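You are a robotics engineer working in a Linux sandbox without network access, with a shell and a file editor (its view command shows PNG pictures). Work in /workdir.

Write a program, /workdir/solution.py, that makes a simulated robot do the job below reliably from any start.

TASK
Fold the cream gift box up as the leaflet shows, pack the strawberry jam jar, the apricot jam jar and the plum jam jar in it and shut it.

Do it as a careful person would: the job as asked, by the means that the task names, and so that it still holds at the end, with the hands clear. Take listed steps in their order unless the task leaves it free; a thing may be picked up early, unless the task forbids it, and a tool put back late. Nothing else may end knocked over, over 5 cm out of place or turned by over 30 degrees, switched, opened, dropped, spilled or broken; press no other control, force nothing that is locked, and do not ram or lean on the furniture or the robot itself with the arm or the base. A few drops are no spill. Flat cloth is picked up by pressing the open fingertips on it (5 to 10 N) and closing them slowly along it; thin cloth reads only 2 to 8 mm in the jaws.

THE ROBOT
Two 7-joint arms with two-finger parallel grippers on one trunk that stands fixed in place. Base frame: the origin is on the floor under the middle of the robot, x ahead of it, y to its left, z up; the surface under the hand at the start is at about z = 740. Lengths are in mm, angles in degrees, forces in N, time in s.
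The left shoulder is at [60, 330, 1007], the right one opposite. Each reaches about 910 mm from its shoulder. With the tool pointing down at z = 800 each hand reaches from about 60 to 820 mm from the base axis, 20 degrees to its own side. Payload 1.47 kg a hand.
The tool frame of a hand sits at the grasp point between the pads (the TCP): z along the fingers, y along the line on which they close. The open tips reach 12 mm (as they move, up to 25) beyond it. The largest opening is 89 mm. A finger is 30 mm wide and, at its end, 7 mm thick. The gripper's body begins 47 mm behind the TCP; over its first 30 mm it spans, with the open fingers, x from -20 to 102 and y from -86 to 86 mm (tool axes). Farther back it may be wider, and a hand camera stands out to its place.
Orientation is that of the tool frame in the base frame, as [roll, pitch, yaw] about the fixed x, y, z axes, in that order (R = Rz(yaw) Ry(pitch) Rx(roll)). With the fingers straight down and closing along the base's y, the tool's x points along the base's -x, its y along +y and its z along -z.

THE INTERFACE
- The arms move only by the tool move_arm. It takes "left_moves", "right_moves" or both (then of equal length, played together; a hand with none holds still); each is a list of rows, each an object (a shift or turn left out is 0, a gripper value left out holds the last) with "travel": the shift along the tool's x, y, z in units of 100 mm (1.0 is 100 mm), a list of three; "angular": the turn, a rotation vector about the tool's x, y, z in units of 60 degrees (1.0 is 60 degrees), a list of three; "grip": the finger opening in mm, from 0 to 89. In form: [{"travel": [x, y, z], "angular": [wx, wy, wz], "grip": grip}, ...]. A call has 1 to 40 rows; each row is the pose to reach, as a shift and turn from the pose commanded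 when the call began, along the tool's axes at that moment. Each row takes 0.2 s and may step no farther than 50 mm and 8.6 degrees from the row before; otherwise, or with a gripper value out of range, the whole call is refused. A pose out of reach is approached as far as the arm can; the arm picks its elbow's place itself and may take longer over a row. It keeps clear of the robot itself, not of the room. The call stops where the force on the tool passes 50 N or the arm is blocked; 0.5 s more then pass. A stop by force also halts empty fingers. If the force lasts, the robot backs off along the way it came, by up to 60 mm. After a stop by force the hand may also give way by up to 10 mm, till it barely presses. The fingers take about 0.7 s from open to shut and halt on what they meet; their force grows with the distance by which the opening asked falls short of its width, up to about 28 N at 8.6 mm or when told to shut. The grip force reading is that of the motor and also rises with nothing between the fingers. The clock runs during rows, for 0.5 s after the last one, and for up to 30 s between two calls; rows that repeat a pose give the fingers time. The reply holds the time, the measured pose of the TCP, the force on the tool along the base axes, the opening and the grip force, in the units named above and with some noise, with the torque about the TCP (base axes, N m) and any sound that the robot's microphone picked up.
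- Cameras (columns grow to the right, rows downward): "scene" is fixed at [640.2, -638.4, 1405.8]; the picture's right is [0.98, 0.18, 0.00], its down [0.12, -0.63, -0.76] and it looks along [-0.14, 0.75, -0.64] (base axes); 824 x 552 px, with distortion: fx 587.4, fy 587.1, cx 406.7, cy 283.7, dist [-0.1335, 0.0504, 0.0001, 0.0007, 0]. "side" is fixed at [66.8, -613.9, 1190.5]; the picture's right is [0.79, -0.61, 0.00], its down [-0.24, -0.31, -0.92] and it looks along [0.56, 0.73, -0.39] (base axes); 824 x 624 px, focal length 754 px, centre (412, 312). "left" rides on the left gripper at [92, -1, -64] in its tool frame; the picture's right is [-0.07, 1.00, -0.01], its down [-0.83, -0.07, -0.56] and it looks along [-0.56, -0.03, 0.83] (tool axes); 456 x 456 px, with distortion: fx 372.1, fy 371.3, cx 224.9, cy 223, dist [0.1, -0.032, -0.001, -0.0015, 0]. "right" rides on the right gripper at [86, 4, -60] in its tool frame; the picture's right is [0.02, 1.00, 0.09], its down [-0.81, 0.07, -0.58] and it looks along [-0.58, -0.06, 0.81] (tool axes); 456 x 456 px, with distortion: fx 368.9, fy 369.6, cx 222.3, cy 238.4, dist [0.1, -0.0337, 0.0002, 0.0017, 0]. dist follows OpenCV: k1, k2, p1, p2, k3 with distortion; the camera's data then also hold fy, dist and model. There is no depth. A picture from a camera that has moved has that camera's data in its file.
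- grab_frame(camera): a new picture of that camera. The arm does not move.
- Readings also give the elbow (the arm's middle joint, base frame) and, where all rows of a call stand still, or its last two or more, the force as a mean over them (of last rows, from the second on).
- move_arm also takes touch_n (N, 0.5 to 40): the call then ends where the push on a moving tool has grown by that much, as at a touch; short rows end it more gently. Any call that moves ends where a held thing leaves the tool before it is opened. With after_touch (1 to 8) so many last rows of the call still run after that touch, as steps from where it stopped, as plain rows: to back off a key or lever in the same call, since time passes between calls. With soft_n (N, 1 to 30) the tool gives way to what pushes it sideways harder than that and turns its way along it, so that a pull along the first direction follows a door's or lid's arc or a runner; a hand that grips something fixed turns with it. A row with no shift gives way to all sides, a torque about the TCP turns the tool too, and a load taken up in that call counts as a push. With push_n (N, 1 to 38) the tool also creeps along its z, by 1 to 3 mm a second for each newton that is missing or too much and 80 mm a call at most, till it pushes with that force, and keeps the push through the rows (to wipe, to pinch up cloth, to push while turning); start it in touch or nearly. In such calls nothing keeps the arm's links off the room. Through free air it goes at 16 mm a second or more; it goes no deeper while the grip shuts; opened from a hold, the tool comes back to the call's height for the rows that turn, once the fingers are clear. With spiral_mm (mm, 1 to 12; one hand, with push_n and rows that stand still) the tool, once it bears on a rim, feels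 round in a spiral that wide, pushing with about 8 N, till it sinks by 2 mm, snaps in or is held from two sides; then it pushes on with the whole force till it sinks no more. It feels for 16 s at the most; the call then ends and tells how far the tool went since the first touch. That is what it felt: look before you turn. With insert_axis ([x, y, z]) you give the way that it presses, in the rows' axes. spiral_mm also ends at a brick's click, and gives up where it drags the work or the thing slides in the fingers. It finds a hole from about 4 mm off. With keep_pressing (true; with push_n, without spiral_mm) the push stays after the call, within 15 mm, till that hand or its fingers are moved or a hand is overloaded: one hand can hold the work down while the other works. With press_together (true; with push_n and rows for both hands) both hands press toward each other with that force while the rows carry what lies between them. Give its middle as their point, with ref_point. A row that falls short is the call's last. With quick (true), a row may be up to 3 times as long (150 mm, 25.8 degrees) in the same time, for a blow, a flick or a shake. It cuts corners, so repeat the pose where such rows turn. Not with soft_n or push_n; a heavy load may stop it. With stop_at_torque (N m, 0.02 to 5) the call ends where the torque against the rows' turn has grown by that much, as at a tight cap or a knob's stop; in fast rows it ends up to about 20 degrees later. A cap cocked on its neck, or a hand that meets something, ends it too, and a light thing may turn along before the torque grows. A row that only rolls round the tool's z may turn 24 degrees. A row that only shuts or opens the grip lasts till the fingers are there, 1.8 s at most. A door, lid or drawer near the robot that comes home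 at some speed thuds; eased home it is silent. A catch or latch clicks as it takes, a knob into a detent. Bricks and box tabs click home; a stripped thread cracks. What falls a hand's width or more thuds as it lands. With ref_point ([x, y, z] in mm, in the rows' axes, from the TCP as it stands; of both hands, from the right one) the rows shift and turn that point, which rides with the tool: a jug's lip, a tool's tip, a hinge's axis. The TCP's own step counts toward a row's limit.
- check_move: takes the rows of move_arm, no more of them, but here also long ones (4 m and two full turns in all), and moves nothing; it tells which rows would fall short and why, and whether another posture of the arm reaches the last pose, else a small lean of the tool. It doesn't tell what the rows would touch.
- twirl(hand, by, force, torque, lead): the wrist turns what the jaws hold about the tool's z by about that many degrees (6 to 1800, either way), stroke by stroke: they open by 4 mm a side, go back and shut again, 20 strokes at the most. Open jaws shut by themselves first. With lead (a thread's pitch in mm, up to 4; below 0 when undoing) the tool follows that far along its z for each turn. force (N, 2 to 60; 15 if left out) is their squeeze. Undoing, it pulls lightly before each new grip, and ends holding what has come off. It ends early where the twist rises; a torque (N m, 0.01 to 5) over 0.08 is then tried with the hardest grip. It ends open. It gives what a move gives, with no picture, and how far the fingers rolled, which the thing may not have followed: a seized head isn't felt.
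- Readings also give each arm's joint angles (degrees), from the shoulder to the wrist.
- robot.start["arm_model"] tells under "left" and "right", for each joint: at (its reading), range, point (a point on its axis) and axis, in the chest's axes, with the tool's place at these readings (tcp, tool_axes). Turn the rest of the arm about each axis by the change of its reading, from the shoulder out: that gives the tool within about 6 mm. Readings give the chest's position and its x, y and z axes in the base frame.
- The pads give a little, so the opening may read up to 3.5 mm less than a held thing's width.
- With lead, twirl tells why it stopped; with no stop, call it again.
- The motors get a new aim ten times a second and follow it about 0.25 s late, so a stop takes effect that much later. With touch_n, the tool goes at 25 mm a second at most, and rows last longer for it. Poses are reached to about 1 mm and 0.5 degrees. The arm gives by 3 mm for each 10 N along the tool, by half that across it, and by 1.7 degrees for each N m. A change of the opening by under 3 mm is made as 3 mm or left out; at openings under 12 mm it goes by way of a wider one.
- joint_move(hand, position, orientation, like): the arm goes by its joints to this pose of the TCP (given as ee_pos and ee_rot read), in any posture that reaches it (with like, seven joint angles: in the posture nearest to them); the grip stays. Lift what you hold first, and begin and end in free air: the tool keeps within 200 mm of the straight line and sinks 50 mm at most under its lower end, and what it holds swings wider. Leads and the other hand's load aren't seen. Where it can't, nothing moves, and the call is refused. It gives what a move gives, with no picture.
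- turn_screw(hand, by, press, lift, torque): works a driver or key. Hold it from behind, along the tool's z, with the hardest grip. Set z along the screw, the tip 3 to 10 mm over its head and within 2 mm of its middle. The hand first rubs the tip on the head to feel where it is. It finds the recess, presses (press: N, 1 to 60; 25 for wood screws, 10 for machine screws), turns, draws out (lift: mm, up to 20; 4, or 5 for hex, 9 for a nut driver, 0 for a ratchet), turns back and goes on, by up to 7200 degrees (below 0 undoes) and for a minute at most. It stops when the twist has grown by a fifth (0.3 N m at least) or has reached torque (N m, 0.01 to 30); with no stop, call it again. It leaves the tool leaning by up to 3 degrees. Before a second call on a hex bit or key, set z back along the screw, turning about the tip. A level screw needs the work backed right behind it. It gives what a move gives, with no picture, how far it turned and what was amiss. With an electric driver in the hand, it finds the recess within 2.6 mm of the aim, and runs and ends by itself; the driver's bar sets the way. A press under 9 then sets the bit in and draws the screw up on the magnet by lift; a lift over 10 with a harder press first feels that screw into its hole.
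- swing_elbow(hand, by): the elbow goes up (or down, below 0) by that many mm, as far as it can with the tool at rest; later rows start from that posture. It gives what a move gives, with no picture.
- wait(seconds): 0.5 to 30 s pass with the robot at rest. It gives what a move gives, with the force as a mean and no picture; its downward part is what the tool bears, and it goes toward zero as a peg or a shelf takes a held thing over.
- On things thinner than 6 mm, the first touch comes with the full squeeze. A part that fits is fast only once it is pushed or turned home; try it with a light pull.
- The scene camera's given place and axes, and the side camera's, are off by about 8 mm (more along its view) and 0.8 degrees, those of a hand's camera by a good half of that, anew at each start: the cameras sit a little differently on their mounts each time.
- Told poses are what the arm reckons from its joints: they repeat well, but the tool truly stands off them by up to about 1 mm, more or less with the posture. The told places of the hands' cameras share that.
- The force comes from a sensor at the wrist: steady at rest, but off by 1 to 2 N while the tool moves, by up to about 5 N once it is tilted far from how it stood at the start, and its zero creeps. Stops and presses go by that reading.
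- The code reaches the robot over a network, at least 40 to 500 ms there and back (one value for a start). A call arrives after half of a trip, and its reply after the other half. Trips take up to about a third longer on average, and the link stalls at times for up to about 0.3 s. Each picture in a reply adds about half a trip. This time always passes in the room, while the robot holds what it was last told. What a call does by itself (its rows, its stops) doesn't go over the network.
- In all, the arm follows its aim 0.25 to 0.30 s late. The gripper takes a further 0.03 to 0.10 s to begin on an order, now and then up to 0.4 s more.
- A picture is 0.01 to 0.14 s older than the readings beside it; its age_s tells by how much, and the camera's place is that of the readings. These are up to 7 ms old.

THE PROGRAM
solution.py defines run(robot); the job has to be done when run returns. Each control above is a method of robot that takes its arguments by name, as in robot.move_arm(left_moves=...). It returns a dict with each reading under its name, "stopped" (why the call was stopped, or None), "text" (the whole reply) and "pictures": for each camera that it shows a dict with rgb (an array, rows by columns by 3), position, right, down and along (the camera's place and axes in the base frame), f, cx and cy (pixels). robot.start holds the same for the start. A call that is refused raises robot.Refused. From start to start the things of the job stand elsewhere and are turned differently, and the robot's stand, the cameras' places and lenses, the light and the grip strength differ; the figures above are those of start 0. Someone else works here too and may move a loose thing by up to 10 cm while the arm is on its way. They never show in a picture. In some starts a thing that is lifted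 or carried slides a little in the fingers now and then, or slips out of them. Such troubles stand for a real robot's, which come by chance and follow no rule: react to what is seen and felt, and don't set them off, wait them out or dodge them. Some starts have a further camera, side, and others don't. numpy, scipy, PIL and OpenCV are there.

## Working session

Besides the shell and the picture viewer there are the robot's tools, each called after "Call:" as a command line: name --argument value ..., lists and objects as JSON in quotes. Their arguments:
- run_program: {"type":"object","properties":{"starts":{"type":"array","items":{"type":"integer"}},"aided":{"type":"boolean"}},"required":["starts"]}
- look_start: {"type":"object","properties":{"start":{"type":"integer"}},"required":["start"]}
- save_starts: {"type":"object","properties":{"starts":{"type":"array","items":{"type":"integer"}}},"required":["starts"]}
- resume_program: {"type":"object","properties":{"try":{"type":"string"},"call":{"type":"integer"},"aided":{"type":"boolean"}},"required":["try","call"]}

Start 0 reads:
time: 0.0
left_ee_pos: [425.7, 288.0, 1038.9]
left_ee_rot: [-180.0, 0.0, -180.0]
left_force: [0.0, 0.0, 0.0]
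left_ft_torque: [0.0, 0.0, 0.0]
left_grip_width: 88.9
left_grasp_force: 0.0
left_joint angles: [21.2, -22.1, -12.3, 126.4, -4.8, 75.3, -169.0]
left_elbow: [5.0, 362.9, 1298.0]
right_ee_pos: [443.3, -133.4, 1009.5]
right_ee_rot: [180.0, 0.0, -180.0]
right_force: [0.0, 0.0, 0.0]
right_ft_torque: [0.0, 0.0, 0.0]
right_grip_width: 88.9
right_grasp_force: 0.1
right_joint angles: [55.8, -10.0, -26.7, 119.4, -4.8, 69.5, -148.9]
right_elbow: [77.0, -347.0, 1304.0]
chest position: [0.1, -0.1, 1007.0]
chest axes: [[1.0, 0.0003, 0.0], [-0.0003, 1.0, 0.0], [0.0, 0.0, 1.0]]
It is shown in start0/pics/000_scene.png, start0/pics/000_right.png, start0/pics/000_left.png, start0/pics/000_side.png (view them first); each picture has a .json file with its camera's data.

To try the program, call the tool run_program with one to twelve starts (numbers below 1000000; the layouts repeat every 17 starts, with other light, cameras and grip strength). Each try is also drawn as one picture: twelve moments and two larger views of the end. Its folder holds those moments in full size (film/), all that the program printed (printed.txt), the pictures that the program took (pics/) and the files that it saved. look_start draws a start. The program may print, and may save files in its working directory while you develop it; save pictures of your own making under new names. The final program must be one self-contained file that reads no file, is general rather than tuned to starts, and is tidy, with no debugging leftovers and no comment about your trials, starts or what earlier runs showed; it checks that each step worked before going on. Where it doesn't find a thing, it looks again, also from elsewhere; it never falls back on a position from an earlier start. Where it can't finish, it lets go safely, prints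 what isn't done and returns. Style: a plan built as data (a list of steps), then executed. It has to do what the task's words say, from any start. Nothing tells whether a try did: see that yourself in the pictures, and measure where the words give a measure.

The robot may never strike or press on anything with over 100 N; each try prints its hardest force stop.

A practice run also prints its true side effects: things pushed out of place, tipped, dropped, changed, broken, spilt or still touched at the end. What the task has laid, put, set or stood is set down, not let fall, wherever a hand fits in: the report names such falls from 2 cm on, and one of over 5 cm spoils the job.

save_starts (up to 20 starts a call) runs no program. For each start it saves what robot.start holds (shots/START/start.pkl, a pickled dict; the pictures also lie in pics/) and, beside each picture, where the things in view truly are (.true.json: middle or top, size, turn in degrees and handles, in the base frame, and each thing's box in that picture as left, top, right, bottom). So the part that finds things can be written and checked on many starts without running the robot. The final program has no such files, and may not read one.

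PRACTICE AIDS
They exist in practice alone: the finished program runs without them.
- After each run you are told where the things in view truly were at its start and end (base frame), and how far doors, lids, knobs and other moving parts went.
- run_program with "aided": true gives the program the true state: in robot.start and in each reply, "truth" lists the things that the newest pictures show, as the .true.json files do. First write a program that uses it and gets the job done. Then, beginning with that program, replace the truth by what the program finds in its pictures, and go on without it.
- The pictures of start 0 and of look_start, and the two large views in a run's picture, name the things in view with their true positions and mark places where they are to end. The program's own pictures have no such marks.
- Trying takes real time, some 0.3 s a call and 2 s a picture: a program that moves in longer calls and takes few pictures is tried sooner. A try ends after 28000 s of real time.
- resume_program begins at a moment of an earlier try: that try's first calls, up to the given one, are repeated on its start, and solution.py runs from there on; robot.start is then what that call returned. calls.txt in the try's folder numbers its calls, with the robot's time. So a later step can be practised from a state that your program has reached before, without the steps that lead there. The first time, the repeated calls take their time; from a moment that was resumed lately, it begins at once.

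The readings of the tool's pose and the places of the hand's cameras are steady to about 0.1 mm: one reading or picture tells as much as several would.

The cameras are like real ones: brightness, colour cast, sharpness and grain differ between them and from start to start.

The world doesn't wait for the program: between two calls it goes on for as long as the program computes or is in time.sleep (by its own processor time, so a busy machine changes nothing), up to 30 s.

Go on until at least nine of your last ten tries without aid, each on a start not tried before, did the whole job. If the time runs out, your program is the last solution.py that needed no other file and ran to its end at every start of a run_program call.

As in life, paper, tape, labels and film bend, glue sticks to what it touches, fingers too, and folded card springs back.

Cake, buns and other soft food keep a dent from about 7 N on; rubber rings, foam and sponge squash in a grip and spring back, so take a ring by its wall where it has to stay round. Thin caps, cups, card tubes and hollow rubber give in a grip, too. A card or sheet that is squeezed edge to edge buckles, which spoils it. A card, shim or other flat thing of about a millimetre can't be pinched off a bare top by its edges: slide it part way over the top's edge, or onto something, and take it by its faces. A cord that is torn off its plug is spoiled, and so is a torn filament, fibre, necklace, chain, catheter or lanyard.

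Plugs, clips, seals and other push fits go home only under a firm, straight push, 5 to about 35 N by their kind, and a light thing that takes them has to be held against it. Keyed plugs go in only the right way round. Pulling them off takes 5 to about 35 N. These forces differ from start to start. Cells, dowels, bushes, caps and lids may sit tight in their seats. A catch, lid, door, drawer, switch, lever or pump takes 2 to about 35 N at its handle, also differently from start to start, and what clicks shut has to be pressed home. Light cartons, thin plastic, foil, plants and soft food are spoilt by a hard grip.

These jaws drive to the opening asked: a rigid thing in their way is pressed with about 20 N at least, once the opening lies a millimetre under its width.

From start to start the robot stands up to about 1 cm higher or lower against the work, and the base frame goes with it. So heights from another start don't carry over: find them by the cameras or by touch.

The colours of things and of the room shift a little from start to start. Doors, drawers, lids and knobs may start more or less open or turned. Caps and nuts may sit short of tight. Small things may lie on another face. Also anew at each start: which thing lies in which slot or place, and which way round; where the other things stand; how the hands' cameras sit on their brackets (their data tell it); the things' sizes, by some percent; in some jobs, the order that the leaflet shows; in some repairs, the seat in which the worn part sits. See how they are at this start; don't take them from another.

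```bash
cd /workdir; ls -laR . | head -50; for f in start0/pics/*.json; do echo $f; cat $f; echo; done; nproc; free -g; python3 -V; pip list 2>/dev/null
```

```text
.:
total 16
drwxr-xr-x  4 agent agent 4096 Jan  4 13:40 .
drwxr-xr-x 22 root  root  4096 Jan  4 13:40 ..
drwxr-xr-x  2 agent agent 4096 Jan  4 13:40 pics
drwxr-xr-x  3 agent agent 4096 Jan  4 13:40 start0

./pics:
total 8
drwxr-xr-x 2 agent agent 4096 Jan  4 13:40 .
drwxr-xr-x 4 agent agent 4096 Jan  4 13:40 ..

./start0:
total 12
drwxr-xr-x 3 agent agent 4096 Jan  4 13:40 .
drwxr-xr-x 4 agent agent 4096 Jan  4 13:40 ..
drwxr-xr-x 2 agent agent 4096 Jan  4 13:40 pics

./start0/pics:
total 1912
drwxr-xr-x 2 agent agent   4096 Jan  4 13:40 .
drwxr-xr-x 3 agent agent   4096 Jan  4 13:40 ..
-rw-r--r-- 1 agent agent    272 Jan  1  1970 000_left.json
-rw-r--r-- 1 agent agent 239730 Jan  1  1970 000_left.png
-rw-r--r-- 1 agent agent    272 Jan  1  1970 000_right.json
-rw-r--r-- 1 agent agent 269224 Jan  1  1970 000_right.png
-rw-r--r-- 1 agent agent    274 Jan  1  1970 000_scene.json
-rw-r--r-- 1 agent agent 604542 Jan  1  1970 000_scene.png
-rw-r--r-- 1 agent agent    194 Jan  1  1970 000_side.json
-rw-r--r-- 1 agent agent 812714 Jan  1  1970 000_side.png
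start0/pics/000_left.json
{"position": [333.1, 285.8, 1104.0], "right": [0.0717, 0.9973, 0.0144], "down": [0.8259, -0.0675, 0.5598], "along": [0.5593, -0.0282, -0.8285], "f": 372.1, "cx": 224.9, "cy": 223.0, "fy": 371.3, "dist": [0.1, -0.032, -0.001, -0.0015, 0], "model": "radial", "age_s": 0.028}
start0/pics/000_right.json
{"position": [357.2, -129.3, 1070.1], "right": [-0.0219, 0.9954, -0.0929], "down": [0.8108, 0.072, 0.5808], "along": [0.5849, -0.0626, -0.8087], "f": 368.9, "cx": 222.3, "cy": 238.4, "fy": 369.6, "dist": [0.1, -0.0337, 0.0002, 0.0017, 0], "model": "radial", "age_s": 0.02}
start0/pics/000_scene.json
{"position": [640.2, -638.4, 1405.8], "right": [0.9832, 0.1823, 0.0], "down": [0.1176, -0.6341, -0.7642], "along": [-0.1393, 0.7514, -0.6449], "f": 587.4, "cx": 406.7, "cy": 283.7, "fy": 587.1, "dist": [-0.1335, 0.0504, 0.0001, 0.0007, 0], "model": "radial", "age_s": 0.022}
start0/pics/000_side.json
{"position": [66.8, -613.9, 1190.5], "right": [0.7924, -0.61, 0.0], "down": [-0.2352, -0.3055, -0.9227], "along": [0.5628, 0.7312, -0.3856], "f": 754.5, "cx": 412.0, "cy": 312.0, "age_s": 0.046}
2
               total        used        free      shared  buff/cache   available
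Mem:               3           0           3           0           0           3
Swap:              0           0           0
Python 3.13.15
```

View /workdir/start0/pics/000_scene.png

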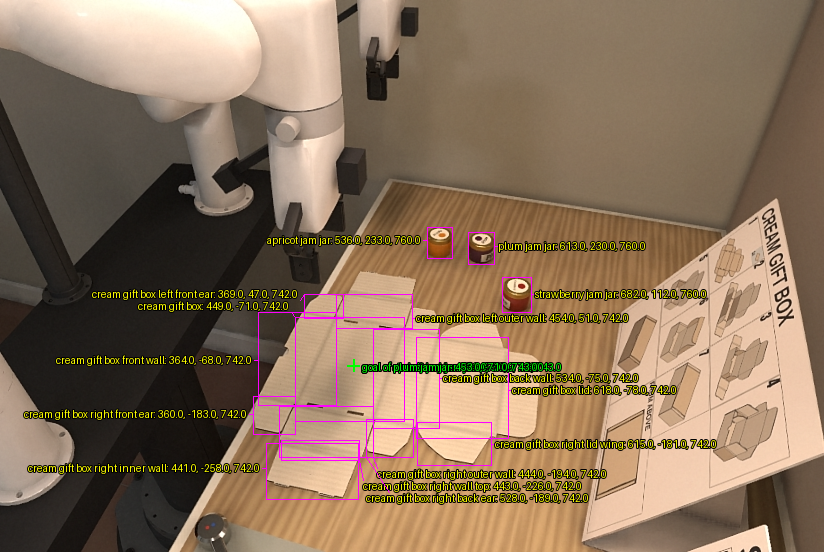

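View /workdir/start0/pics/000_right.png

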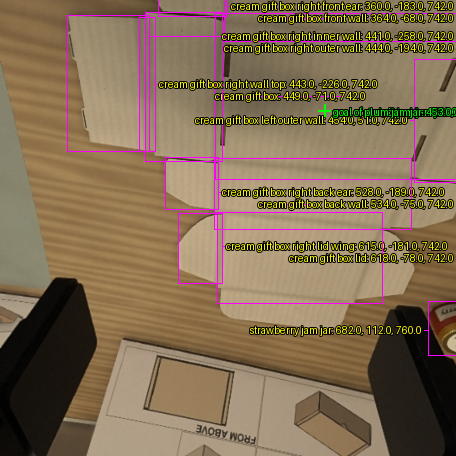

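View /workdir/start0/pics/000_left.png

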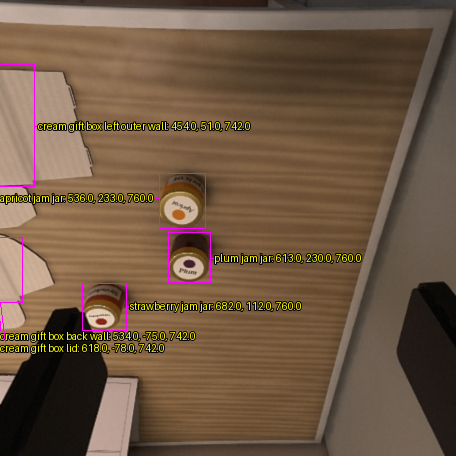

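View /workdir/start0/pics/000_side.png

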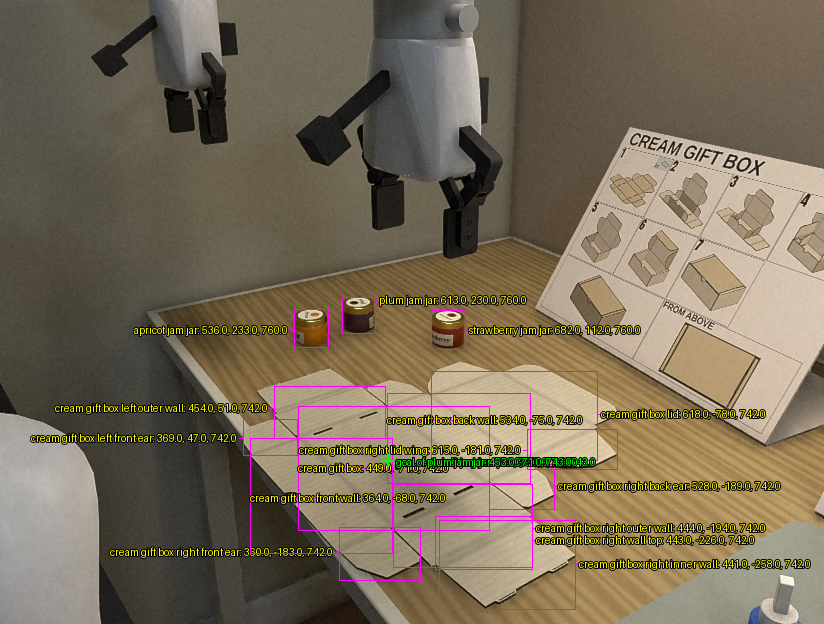

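Call:
save_starts --starts '[0,1,2,3,4,5,6,7,8,9,10,11,12,13,14,15,16]'

```text
shots/0: start.pkl, pics/000_scene.true.json, pics/000_right.true.json, pics/000_left.true.json, pics/000_side.true.json
shots/1: start.pkl, pics/000_scene.true.json, pics/000_right.true.json, pics/000_left.true.json, pics/000_side.true.json
shots/2: start.pkl, pics/000_scene.true.json, pics/000_right.true.json, pics/000_left.true.json, pics/000_side.true.json
shots/3: start.pkl, pics/000_scene.true.json, pics/000_right.true.json, pics/000_left.true.json, pics/000_side.true.json
shots/4: start.pkl, pics/000_scene.true.json, pics/000_right.true.json, pics/000_left.true.json, pics/000_side.true.json
shots/5: start.pkl, pics/000_scene.true.json, pics/000_right.true.json, pics/000_left.true.json, pics/000_side.true.json
shots/6: start.pkl, pics/000_scene.true.json, pics/000_right.true.json, pics/000_left.true.json, pics/000_side.true.json
shots/7: start.pkl, pics/000_scene.true.json, pics/000_right.true.json, pics/000_left.true.json, pics/000_side.true.json
shots/8: start.pkl, pics/000_scene.true.json, pics/000_right.true.json, pics/000_left.true.json, pics/000_side.true.json
shots/9: start.pkl, pics/000_scene.true.json, pics/000_right.true.json, pics/000_left.true.json, pics/000_side.true.json
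shots/10: start.pkl, pics/000_scene.true.json, pics/000_right.true.json, pics/000_left.true.json, pics/000_side.true.json
shots/11: start.pkl, pics/000_scene.true.json, pics/000_right.true.json, pics/000_left.true.json, pics/000_side.true.json
shots/12: start.pkl, pics/000_scene.true.json, pics/000_right.true.json, pics/000_left.true.json, pics/000_side.true.json
shots/13: start.pkl, pics/000_scene.true.json, pics/000_right.true.json, pics/000_left.true.json, pics/000_side.true.json
shots/14: start.pkl, pics/000_scene.true.json, pics/000_right.true.json, pics/000_left.true.json, pics/000_side.true.json
shots/15: start.pkl, pics/000_scene.true.json, pics/000_right.true.json, pics/000_left.true.json, pics/000_side.true.json
shots/16: start.pkl, pics/000_scene.true.json, pics/000_right.true.json, pics/000_left.true.json, pics/000_side.true.json
```

```bash
cd /workdir; ls shots/0 shots/0/pics; cat shots/0/pics/000_scene.true.json; echo; python3 -c "
import pickle
d=pickle.load(open('shots/0/start.pkl','rb'))
for k,v in d.items():
    if k=='pictures':
        for c,p in v.items(): print(c,{a:(b if a!='rgb' else b.shape) for a,b in p.items()})
    else: print(k,v)
import cv2,scipy,numpy;print(cv2.__version__,scipy.__version__,numpy.__version__)
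"; python3 -c "import matplotlib"; python3 -c "import mujoco"; which gcc g++
```

```text
shots/0:
pics
start.pkl

shots/0/pics:
000_left.json
000_left.png
000_left.true.json
000_right.json
000_right.png
000_right.true.json
000_scene.json
000_scene.png
000_scene.true.json
000_side.json
000_side.png
000_side.true.json
{"time_s": 0.0, "things": [{"name": "cream gift box", "centre": [449.0, -71.0, 742.0], "size": [186.0, 113.0, 3.0], "yaw": -92.0, "tilt": 0, "foot_top_z": [740.0, 743.0], "box": [295, 317, 404, 421]}, {"name": "strawberry jam jar", "centre": [682.0, 112.0, 760.0], "size": [46.0, 46.0, 40.0], "yaw": -90.0, "tilt": 0, "foot_top_z": [740.0, 780.0], "box": [502, 277, 531, 312]}, {"name": "cream gift box inside", "top": [453.0, -71.0, 743.0], "size": [142.0, 86.0], "yaw": -92.0}, {"name": "apricot jam jar", "centre": [536.0, 233.0, 760.0], "size": [46.0, 46.0, 40.0], "yaw": -123.0, "tilt": 0, "foot_top_z": [740.0, 780.0], "box": [427, 227, 452, 258]}, {"name": "plum jam jar", "centre": [613.0, 230.0, 760.0], "size": [46.0, 46.0, 40.0], "yaw": 74.0, "tilt": 0, "foot_top_z": [740.0, 780.0], "box": [468, 232, 494, 264]}, {"name": "cream gift box right outer wall", "centre": [444.0, -194.0, 742.0], "moves": "turns", "axis": [-1.0, 0.04, 0.0], "pivot": [445.0, -164.0, 742.0], "now": -0.0, "shut_open": [90.0, 0.0], "box": [279, 406, 373, 457]}, {"name": "cream gift box right wall top", "centre": [443.0, -226.0, 742.0], "moves": "turns", "axis": [-1.0, 0.04, 0.0], "pivot": [443.0, -222.0, 742.0], "now": 0.0, "shut_open": [90.0, 0.0], "box": [281, 440, 359, 460]}, {"name": "cream gift box right front ear", "centre": [360.0, -183.0, 742.0], "handles": [[363.0, -202.0, 742.0]], "moves": "turns", "axis": [-1.0, 0.04, 0.0], "pivot": [359.0, -158.0, 742.0], "now": -0.0, "shut_open":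 [90.0, 0.0], "box": [253, 396, 295, 434]}, {"name": "cream gift box right back ear", "centre": [528.0, -189.0, 742.0], "handles": [[524.0, -209.0, 742.0]], "moves": "turns", "axis": [-1.0, 0.04, 0.0], "pivot": [531.0, -164.0, 742.0], "now": 0.0, "shut_open": [90.0, 0.0], "box": [366, 419, 413, 457]}, {"name": "cream gift box front wall", "centre": [364.0, -68.0, 742.0], "moves": "turns", "axis": [0.04, 1.0, 0.0], "pivot": [392.0, -69.0, 742.0], "now": 0.0, "shut_open": [90.0, 0.0], "box": [258, 312, 336, 405]}, {"name": "cream gift box back wall", "centre": [534.0, -75.0, 742.0], "moves": "turns", "axis": [-0.04, -1.0, 0.0], "pivot": [505.0, -73.0, 742.0], "now": -0.0, "shut_open": [90.0, 0.0], "box": [373, 329, 439, 428]}, {"name": "cream gift box right inner wall", "centre": [441.0, -258.0, 742.0], "handles": [[441.0, -278.0, 742.0]], "moves": "turns", "axis": [-1.0, 0.04, 0.0], "pivot": [443.0, -229.0, 742.0], "now": 0.0, "shut_open": [90.0, 0.0], "box": [266, 443, 358, 499]}, {"name": "cream gift box right lid wing", "centre": [615.0, -181.0, 742.0], "handles": [[626.0, -201.0, 742.0]], "moves": "turns", "axis": [-1.0, 0.04, 0.0], "pivot": [613.0, -160.0, 742.0], "now": 0.0, "shut_open": [90.0, 0.0], "box": [417, 422, 491, 465]}, {"name": "cream gift box lid", "centre": [618.0, -78.0, 742.0], "moves": "turns", "axis": [-0.04, -1.0, 0.0], "pivot": [563.0, -76.0, 742.0], "now": -0.0, "shut_open": [90.0, 0.0], "box": [416, 337, 508, 438]}, {"name": "cream gift box left outer wall", "centre": [454.0, 51.0, 742.0], "moves": "turns", "axis": [1.0, -0.04, 0.0], "pivot": [452.0, 22.0, 742.0], "now": -0.0, "shut_open": [90.0, 0.0], "box": [336, 294, 412, 328]}, {"name": "cream gift box left front ear", "centre": [369.0, 47.0, 742.0], "handles": [[374.0, 66.0, 742.0]], "moves":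 "turns", "axis": [1.0, -0.04, 0.0], "pivot": [366.0, 22.0, 742.0], "now": -0.0, "shut_open": [90.0, 0.0], "box": [304, 294, 343, 318]}]}
stopped None
text time: 0.0
left_ee_pos: [425.7, 288.0, 1038.9]
left_ee_rot: [-180.0, 0.0, -180.0]
left_force: [0.0, 0.0, 0.0]
left_ft_torque: [0.0, 0.0, 0.0]
left_grip_width: 88.9
left_grasp_force: 0.0
left_joint angles: [21.2, -22.1, -12.3, 126.4, -4.8, 75.3, -169.0]
left_elbow: [5.0, 362.9, 1298.0]
right_ee_pos: [443.3, -133.4, 1009.5]
right_ee_rot: [180.0, 0.0, -180.0]
right_force: [0.0, 0.0, 0.0]
right_ft_torque: [0.0, 0.0, 0.0]
right_grip_width: 88.9
right_grasp_force: 0.1
right_joint angles: [55.8, -10.0, -26.7, 119.4, -4.8, 69.5, -148.9]
right_elbow: [77.0, -347.0, 1304.0]
chest position: [0.1, -0.1, 1007.0]
chest axes: [[1.0, 0.0003, 0.0], [-0.0003, 1.0, 0.0], [0.0, 0.0, 1.0]]
time 0.0
left_ee_pos [425.7, 288.0, 1038.9]
left_ee_rot [-180.0, 0.0, -180.0]
left_force [0.0, 0.0, 0.0]
left_ft_torque [0.0, 0.0, 0.0]
left_grip_width 88.9
left_grasp_force 0.0
left_joint angles [21.2, -22.1, -12.3, 126.4, -4.8, 75.3, -169.0]
left_elbow [5.0, 362.9, 1298.0]
right_ee_pos [443.3, -133.4, 1009.5]
right_ee_rot [180.0, 0.0, -180.0]
right_force [0.0, 0.0, 0.0]
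right_ft_torque [0.0, 0.0, 0.0]
right_grip_width 88.9
right_grasp_force 0.1
right_joint angles [55.8, -10.0, -26.7, 119.4, -4.8, 69.5, -148.9]
right_elbow [77.0, -347.0, 1304.0]
chest position [0.1, -0.1, 1007.0]
chest axes [[1.0, 0.0003, 0.0], [-0.0003, 1.0, 0.0], [0.0, 0.0, 1.0]]
scene {'position': array([ 640.2, -638.4, 1405.8]), 'right': array([0.9832, 0.1823, 0.    ]), 'down': array([ 0.1176, -0.6341, -0.7642]), 'along': array([-0.1393,  0.7514, -0.6449]), 'f': 587.4, 'cx': 406.7, 'cy': 283.7, 'fy': 587.1, 'dist': array([-1.335e-01,  5.040e-02,  1.000e-04,  7.000e-04,  0.000e+00]), 'model': 'radial', 'age_s': 0.022, 'rgb': (552, 824, 3)}
right {'position': array([ 357.2, -129.3, 1070.1]), 'right': array([-0.0219,  0.9954, -0.0929]), 'down': array([0.8108, 0.072 , 0.5808]), 'along': array([ 0.5849, -0.0626, -0.8087]), 'f': 368.9, 'cx': 222.3, 'cy': 238.4, 'fy': 369.6, 'dist': array([ 0.1   , -0.0337,  0.0002,  0.0017,  0.    ]), 'model': 'radial', 'age_s': 0.02, 'rgb': (456, 456, 3)}
left {'position': array([ 333.1,  285.8, 1104. ]), 'right': array([0.0717, 0.9973, 0.0144]), 'down': array([ 0.8259, -0.0675,  0.5598]), 'along': array([ 0.5593, -0.0282, -0.8285]), 'f': 372.1, 'cx': 224.9, 'cy': 223.0, 'fy': 371.3, 'dist': array([ 0.1   , -0.032 , -0.001 , -0.0015,  0.    ]), 'model': 'radial', 'age_s': 0.028, 'rgb': (456, 456, 3)}
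side {'position': array([  66.8, -613.9, 1190.5]), 'right': array([ 0.7924, -0.61  ,  0.    ]), 'down': array([-0.2352, -0.3055, -0.9227]), 'along': array([ 0.5628,  0.7312, -0.3856]), 'f': 754.5, 'cx': 412.0, 'cy': 312.0, 'age_s': 0.046, 'rgb': (624, 824, 3)}
arm_model {'left': {'at': [21.19, -22.15, -12.26, 126.41, -4.76, 75.3, -168.95], 'range': [[-175.0, 175.0], [-116.0, 118.0], [-175.0, 175.0], [-3.0, 181.0], [-175.0, 175.0], [-95.0, 178.0], [-175.0, 175.0]], 'point': [[60.0, 330.0, 0.0], [60.0, 330.0, 0.0], [-43.0, 369.9, 271.4], [5.3, 363.1, 290.7], [351.0, 302.4, 278.7], [351.0, 302.4, 278.7], [425.7, 287.9, 181.7]], 'axis': [[0.0, 0.0, -1.0], [0.3614, 0.9324, 0.0], [0.3515, -0.1362, -0.9262], [0.1697, 0.9822, -0.0801], [-0.9496, 0.1847, 0.2533], [0.191, 0.9816, 0.0002], [-0.0005, -0.0001, 1.0]], 'slides': [False, False, False, False, False, False, False], 'tcp': [425.7, 287.9, 31.9], 'tool_axes': [[-1.0, -0.0006, -0.0005], [-0.0006, 1.0, 0.0001], [0.0005, 0.0001, -1.0]]}, 'right': {'at': [55.76, -9.97, -26.68, 119.45, -4.76, 69.55, -148.9], 'range': [[-175.0, 175.0], [-116.0, 118.0], [-175.0, 175.0], [-3.0, 181.0], [-175.0, 175.0], [-95.0, 178.0], [-175.0, 175.0]], 'point': [[60.0, -330.0, 0.0], [60.0, -330.0, 0.0], [31.4, -372.0, 288.6], [76.9, -347.0, 296.7], [378.2, -172.9, 249.4], [378.2, -172.9, 249.4], [443.2, -133.6, 152.4]], 'axis': [[0.0, 0.0, 1.0], [-0.8267, 0.5627, 0.0], [-0.0975, -0.1432, 0.9849], [-0.4899, 0.8683, 0.0778], [0.8023, 0.4839, -0.3494], [-0.5164, 0.8563, 0.0001], [0.0, 0.0001, -1.0]], 'slides': [False, False, False, False, False, False, False], 'tcp': [443.2, -133.6, 2.6], 'tool_axes': [[-1.0, 0.0001, 0.0], [0.0001, 1.0, 0.0001], [0.0, 0.0001, -1.0]]}}
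4.12.0 1.16.1 2.3.5Traceback (most recent call last):
  File "<string>", line 1, in <module>
    import matplotlib
ModuleNotFoundError: No module named 'matplotlib'
which: no gcc in (/usr/local/sbin:/usr/local/bin:/usr/sbin:/usr/bin:/sbin:/bin)
which: no g++ in (/usr/local/sbin:/usr/local/bin:/usr/sbin:/usr/bin:/sbin:/bin)
```

```bash
cd /workdir; mkdir -p dev/v; python3 -c "
import json,glob,pickle
import numpy as np
for s in range(17):
    T={}
    for f in glob.glob(f'shots/{s}/pics/*.true.json'):
        for t in json.load(open(f))['things']: T[t['name']]=t
    d=pickle.load(open(f'shots/{s}/start.pkl','rb'))
    print(s,d['left_ee_pos'],d['right_ee_pos'],d['chest position'],list(d['pictures']),d['pictures']['scene']['position'])
    for n,t in T.items():
        if 'moves' not in t: print('   ',n,t.get('centre',t.get('top')),t.get('size'),t.get('yaw'))
    print('   ',[n.replace('cream gift box ','') for n,t in T.items() if 'moves' in t])
import cv2
ims=[cv2.resize(cv2.imread(f'shots/{s}/pics/000_scene.png'),(618,414)) for s in range(17)]
ims.append(ims[0]*0)
cv2.imwrite('dev/v/a.png',np.vstack([np.hstack(ims[i*3:i*3+3]) for i in range(3)]))
cv2.imwrite('dev/v/b.png',np.vstack([np.hstack(ims[i*3:i*3+3]) for i in range(3,6)]))
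"
```

```text
0 [425.7, 288.0, 1038.9] [443.3, -133.4, 1009.5] [0.1, -0.1, 1007.0] ['scene', 'right', 'left', 'side'] [ 640.2 -638.4 1405.8]
    cream gift box [449.0, -71.0, 742.0] [186.0, 113.0, 3.0] -92.0
    strawberry jam jar [682.0, 112.0, 760.0] [46.0, 46.0, 40.0] -90.0
    cream gift box inside [453.0, -71.0, 743.0] [142.0, 86.0] -92.0
    apricot jam jar [536.0, 233.0, 760.0] [46.0, 46.0, 40.0] -123.0
    plum jam jar [613.0, 230.0, 760.0] [46.0, 46.0, 40.0] 74.0
    ['right outer wall', 'right wall top', 'right front ear', 'right back ear', 'front wall', 'back wall', 'right inner wall', 'right lid wing', 'lid', 'left outer wall', 'left front ear']
1 [574.3, 241.7, 984.3] [436.5, -155.3, 1056.1] [0.2, 0.1, 1007.0] ['scene', 'right', 'left', 'side'] [ 234.1 -716.4 1385.3]
    cream gift box [474.0, -67.0, 737.0] [186.0, 113.0, 3.0] -167.0
    strawberry jam jar [620.0, 97.0, 754.0] [41.0, 41.0, 37.0] -87.0
    cream gift box inside [475.0, -71.0, 738.0] [142.0, 86.0] -167.0
    apricot jam jar [505.0, 171.0, 754.0] [41.0, 41.0, 37.0] 65.0
    plum jam jar [455.0, 208.0, 754.0] [41.0, 41.0, 37.0] -17.0
    ['left front ear', 'back wall', 'right back ear', 'right outer wall', 'right lid wing', 'lid', 'right wall top', 'right inner wall', 'front wall', 'left back ear', 'right front ear']
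2 [420.3, 193.9, 1034.3] [442.2, -135.7, 1045.6] [-0.1, -0.0, 1007.0] ['scene', 'right', 'left', 'side'] [ 681.2 -519.2 1573.2]
    cream gift box [570.0, -127.0, 740.0] [186.0, 113.0, 3.0] -76.0
    strawberry jam jar [673.0, 277.0, 759.0] [41.0, 41.0, 40.0] 6.0
    cream gift box inside [574.0, -126.0, 741.0] [142.0, 86.0] -76.0
    apricot jam jar [625.0, 189.0, 759.0] [41.0, 41.0, 40.0] -159.0
    plum jam jar [490.0, 185.0, 759.0] [41.0, 41.0, 40.0] 67.0
    ['front wall', 'left front ear', 'right front ear', 'left inner wall', 'left outer wall', 'left wall top', 'right outer wall', 'back wall', 'right wall top', 'left back ear', 'right inner wall']
3 [490.8, 374.4, 996.4] [451.2, -101.3, 1031.1] [-0.1, -0.1, 1007.0] ['scene', 'right', 'left', 'side'] [ 761.4 -366.2 1513.7]
    cream gift box [428.0, -1.0, 748.0] [186.0, 113.0, 3.0] -84.0
    strawberry jam jar [484.0, 277.0, 767.0] [42.0, 42.0, 41.0] 33.0
    cream gift box inside [432.0, -1.0, 750.0] [142.0, 86.0] -84.0
    apricot jam jar [556.0, 214.0, 767.0] [42.0, 42.0, 41.0] -111.0
    plum jam jar [643.0, 232.0, 767.0] [42.0, 42.0, 41.0] -16.0
    ['right outer wall', 'right wall top', 'right back ear', 'right inner wall', 'right front ear', 'back wall', 'front wall', 'left inner wall', 'right lid wing', 'lid', 'left wall top']
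4 [524.3, 368.3, 980.8] [446.8, -118.6, 1039.0] [-0.1, -0.0, 1007.0] ['scene', 'right', 'left', 'side'] [ 418.5 -525.  1407.1]
    cream gift box [448.0, -57.0, 741.0] [186.0, 113.0, 3.0] -70.0
    strawberry jam jar [594.0, 364.0, 760.0] [43.0, 43.0, 42.0] 137.0
    cream gift box inside [451.0, -56.0, 742.0] [142.0, 86.0] -70.0
    apricot jam jar [309.0, 169.0, 760.0] [43.0, 43.0, 42.0] -164.0
    plum jam jar [558.0, 188.0, 760.0] [43.0, 43.0, 42.0] -108.0
    ['right outer wall', 'right front ear', 'front wall', 'right wall top', 'right back ear', 'back wall', 'right inner wall', 'left outer wall', 'left front ear', 'right lid wing', 'lid']
5 [386.6, 434.7, 1086.0] [390.9, -24.5, 1069.1] [0.1, 0.1, 1006.9] ['scene', 'right', 'left', 'side'] [ 370.3 -545.2 1471.4]
    cream gift box [412.0, 33.0, 745.0] [186.0, 113.0, 3.0] -90.0
    strawberry jam jar [427.0, 409.0, 763.0] [42.0, 42.0, 40.0] -43.0
    cream gift box inside [416.0, 33.0, 746.0] [142.0, 86.0] -90.0
    apricot jam jar [534.0, 313.0, 763.0] [42.0, 42.0, 40.0] -121.0
    plum jam jar [614.0, 370.0, 763.0] [42.0, 42.0, 40.0] 37.0
    ['right outer wall', 'right front ear', 'front wall', 'right wall top', 'right back ear', 'back wall', 'right inner wall', 'left outer wall', 'left front ear', 'right lid wing', 'lid']
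6 [491.1, 382.7, 1064.5] [457.1, -72.4, 1030.5] [0.0, 0.2, 1007.1] ['scene', 'right', 'left', 'side'] [ 295.6 -696.1 1791.5]
    cream gift box [468.0, -100.0, 737.0] [186.0, 113.0, 3.0] -95.0
    strawberry jam jar [633.0, 334.0, 754.0] [43.0, 43.0, 37.0] -119.0
    cream gift box inside [472.0, -100.0, 738.0] [142.0, 86.0] -95.0
    apricot jam jar [428.0, 387.0, 754.0] [43.0, 43.0, 37.0] -32.0
    plum jam jar [647.0, 236.0, 754.0] [43.0, 43.0, 37.0] -134.0
    ['front wall', 'left outer wall', 'back wall', 'left front ear', 'left wall top', 'left back ear', 'right outer wall', 'right front ear', 'left inner wall', 'right back ear', 'right wall top']
7 [434.9, 448.8, 1026.2] [462.4, 7.1, 1006.1] [0.1, -0.1, 1007.0] ['scene', 'right', 'left', 'side'] [ 280.7 -528.8 1339.7]
    cream gift box [569.0, 92.0, 744.0] [186.0, 113.0, 3.0] -162.0
    strawberry jam jar [521.0, 297.0, 762.0] [46.0, 46.0, 38.0] 81.0
    cream gift box inside [570.0, 89.0, 746.0] [142.0, 86.0] -162.0
    apricot jam jar [462.0, 267.0, 762.0] [46.0, 46.0, 38.0] -169.0
    plum jam jar [683.0, 302.0, 762.0] [46.0, 46.0, 38.0] -32.0
    ['right back ear', 'right outer wall', 'right wall top', 'right inner wall', 'right lid wing', 'back wall', 'right front ear', 'lid', 'front wall', 'tuck flap', 'left back ear']
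8 [486.6, 379.0, 1033.8] [453.7, -92.2, 986.8] [0.2, 0.0, 1007.0] ['scene', 'right', 'left', 'side'] [ 424.3 -637.6 1484.8]
    cream gift box [473.0, -3.0, 742.0] [186.0, 113.0, 3.0] 145.0
    strawberry jam jar [641.0, 244.0, 760.0] [43.0, 43.0, 40.0] -116.0
    cream gift box inside [471.0, -6.0, 743.0] [142.0, 86.0] 145.0
    apricot jam jar [494.0, 310.0, 760.0] [43.0, 43.0, 40.0] 77.0
    plum jam jar [342.0, 334.0, 760.0] [43.0, 43.0, 40.0] -30.0
    ['back wall', 'left back ear', 'lid', 'left lid wing', 'left outer wall', 'left wall top', 'right back ear', 'right lid wing', 'tuck flap', 'front wall', 'left inner wall']
9 [443.4, 434.5, 1084.6] [463.0, -4.3, 1018.3] [0.1, 0.1, 1007.0] ['scene', 'right', 'left', 'side'] [ 200.9 -653.7 1382.8]
    cream gift box [494.0, -34.0, 744.0] [186.0, 113.0, 3.0] 180.0
    strawberry jam jar [441.0, 321.0, 761.0] [46.0, 46.0, 37.0] -42.0
    cream gift box inside [494.0, -38.0, 745.0] [142.0, 86.0] 180.0
    apricot jam jar [552.0, 341.0, 761.0] [46.0, 46.0, 37.0] -18.0
    plum jam jar [361.0, 333.0, 761.0] [46.0, 46.0, 37.0] -52.0
    ['front wall', 'right outer wall', 'right front ear', 'back wall', 'right wall top', 'right back ear', 'left front ear', 'left outer wall', 'right inner wall', 'left back ear', 'left wall top']
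10 [440.7, 141.9, 993.1] [395.2, -241.2, 1070.3] [-0.1, 0.1, 1007.0] ['scene', 'right', 'left', 'side'] [ 139.6 -578.5 1352.8]
    cream gift box [574.0, -215.0, 740.0] [186.0, 113.0, 3.0] -130.0
    strawberry jam jar [760.0, -7.0, 757.0] [40.0, 40.0, 39.0] 33.0
    cream gift box inside [577.0, -217.0, 741.0] [142.0, 86.0] -130.0
    apricot jam jar [723.0, 61.0, 757.0] [40.0, 40.0, 39.0] -89.0
    plum jam jar [851.0, 70.0, 757.0] [40.0, 40.0, 39.0] -149.0
    mixer handle [320.0, -456.0, 754.0] [40.0, 104.0, 32.0] -40.0
    thrust ring [400.0, -460.0, 743.0] [36.0, 36.0, 8.0] -145.0
    cartridge [497.0, -499.0, 777.0] [34.0, 37.0, 77.0] -140.0
    ['right front ear', 'right outer wall', 'right wall top', 'right inner wall', 'front wall', 'left front ear', 'right back ear', 'back wall']
11 [469.6, 366.0, 1022.6] [447.9, -117.5, 1040.2] [0.0, -0.1, 1006.9] ['scene', 'right', 'left', 'side'] [ 804.5 -471.8 1620.8]
    cream gift box [464.0, -59.0, 748.0] [186.0, 113.0, 3.0] -70.0
    strawberry jam jar [569.0, 200.0, 767.0] [42.0, 42.0, 41.0] 38.0
    cream gift box inside [468.0, -58.0, 749.0] [142.0, 86.0] -70.0
    apricot jam jar [447.0, 229.0, 767.0] [42.0, 42.0, 41.0] 104.0
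    plum jam jar [472.0, 292.0, 767.0] [42.0, 42.0, 41.0] -53.0
    ['front wall', 'right outer wall', 'right front ear', 'right wall top', 'back wall', 'right back ear', 'right inner wall', 'left front ear', 'left outer wall', 'left back ear', 'left wall top']
12 [505.1, 434.8, 1041.2] [458.0, -66.0, 981.4] [0.0, 0.1, 1007.0] ['scene', 'right', 'left', 'side'] [ 241.7 -876.1 1530.7]
    cream gift box [526.0, 30.0, 741.0] [186.0, 113.0, 3.0] -177.0
    strawberry jam jar [663.0, 321.0, 758.0] [46.0, 46.0, 37.0] 140.0
    cream gift box inside [526.0, 26.0, 742.0] [142.0, 86.0] -177.0
    apricot jam jar [402.0, 418.0, 758.0] [46.0, 46.0, 37.0] -166.0
    plum jam jar [537.0, 278.0, 758.0] [46.0, 46.0, 37.0] 30.0
    ['right back ear', 'back wall', 'right lid wing', 'right outer wall', 'lid', 'right wall top', 'right inner wall', 'tuck flap', 'right front ear', 'left back ear', 'front wall']
13 [383.4, 372.0, 1056.3] [454.6, -85.9, 990.6] [-0.1, 0.1, 1006.9] ['scene', 'right', 'left', 'side'] [ 676.3 -504.9 1486.8]
    cream gift box [326.0, -33.0, 750.0] [186.0, 113.0, 3.0] -102.0
    strawberry jam jar [362.0, 363.0, 768.0] [45.0, 45.0, 38.0] -145.0
    cream gift box inside [330.0, -33.0, 752.0] [142.0, 86.0] -102.0
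    apricot jam jar [420.0, 300.0, 768.0] [45.0, 45.0, 38.0] 34.0
    plum jam jar [537.0, 166.0, 768.0] [45.0, 45.0, 38.0] -91.0
    ['lid', 'back wall', 'right lid wing', 'right back ear', 'tuck flap', 'left lid wing', 'left back ear', 'right outer wall', 'right wall top', 'left outer wall', 'right inner wall']
14 [407.5, 219.0, 1056.1] [627.3, -173.6, 972.2] [0.0, 0.2, 1006.8] ['scene', 'right', 'left', 'side'] [ 991.2  382.3 1635.9]
    cream gift box [606.0, -123.0, 739.0] [186.0, 113.0, 3.0] -99.0
    strawberry jam jar [602.0, 316.0, 755.0] [46.0, 46.0, 37.0] -27.0
    cream gift box inside [609.0, -124.0, 740.0] [142.0, 86.0] -99.0
    apricot jam jar [742.0, 116.0, 755.0] [46.0, 46.0, 37.0] 26.0
    plum jam jar [545.0, 191.0, 755.0] [46.0, 46.0, 37.0] 169.0
    ['back wall', 'right outer wall', 'right back ear', 'right wall top', 'front wall', 'right front ear', 'right inner wall', 'lid', 'right lid wing', 'left back ear', 'left outer wall']
15 [389.9, 36.1, 1047.6] [423.6, -314.1, 1012.3] [0.1, -0.1, 1007.1] ['scene', 'right', 'left', 'side'] [-102.1 -338.4 1389.3]
    cream gift box [621.0, -327.0, 749.0] [186.0, 113.0, 3.0] -48.0
    strawberry jam jar [742.0, -80.0, 768.0] [42.0, 42.0, 41.0] -108.0
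    cream gift box inside [624.0, -324.0, 751.0] [142.0, 86.0] -48.0
    apricot jam jar [635.0, -74.0, 768.0] [42.0, 42.0, 41.0] -92.0
    plum jam jar [798.0, -28.0, 768.0] [42.0, 42.0, 41.0] -14.0
    mixer handle [287.0, -464.0, 766.0] [43.0, 112.0, 34.0] -42.0
    new cartridge [419.0, -592.0, 787.0] [34.0, 37.0, 77.0] -144.0
    cartridge [488.0, -605.0, 787.0] [34.0, 37.0, 77.0] -138.0
    ['left front ear', 'left wall top', 'left outer wall', 'left inner wall', 'front wall', 'left back ear', 'right front ear', 'back wall']
16 [519.1, 376.0, 983.2] [448.0, -114.8, 1020.6] [-0.2, 0.0, 1007.1] ['scene', 'right', 'left', 'side'] [ 571.4 -568.1 1490.5]
    cream gift box [521.0, -44.0, 732.0] [186.0, 113.0, 3.0] -96.0
    strawberry jam jar [699.0, 169.0, 751.0] [42.0, 42.0, 42.0] -131.0
    cream gift box inside [525.0, -44.0, 733.0] [142.0, 86.0] -96.0
    apricot jam jar [599.0, 285.0, 751.0] [42.0, 42.0, 42.0] 122.0
    plum jam jar [518.0, 259.0, 751.0] [42.0, 42.0, 42.0] -104.0
    mixer handle [438.0, -356.0, 746.0] [39.0, 101.0, 31.0] 5.0
    ['right front ear', 'right outer wall', 'front wall', 'right wall top', 'right inner wall', 'right back ear', 'back wall', 'left inner wall', 'left front ear', 'left outer wall']
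```

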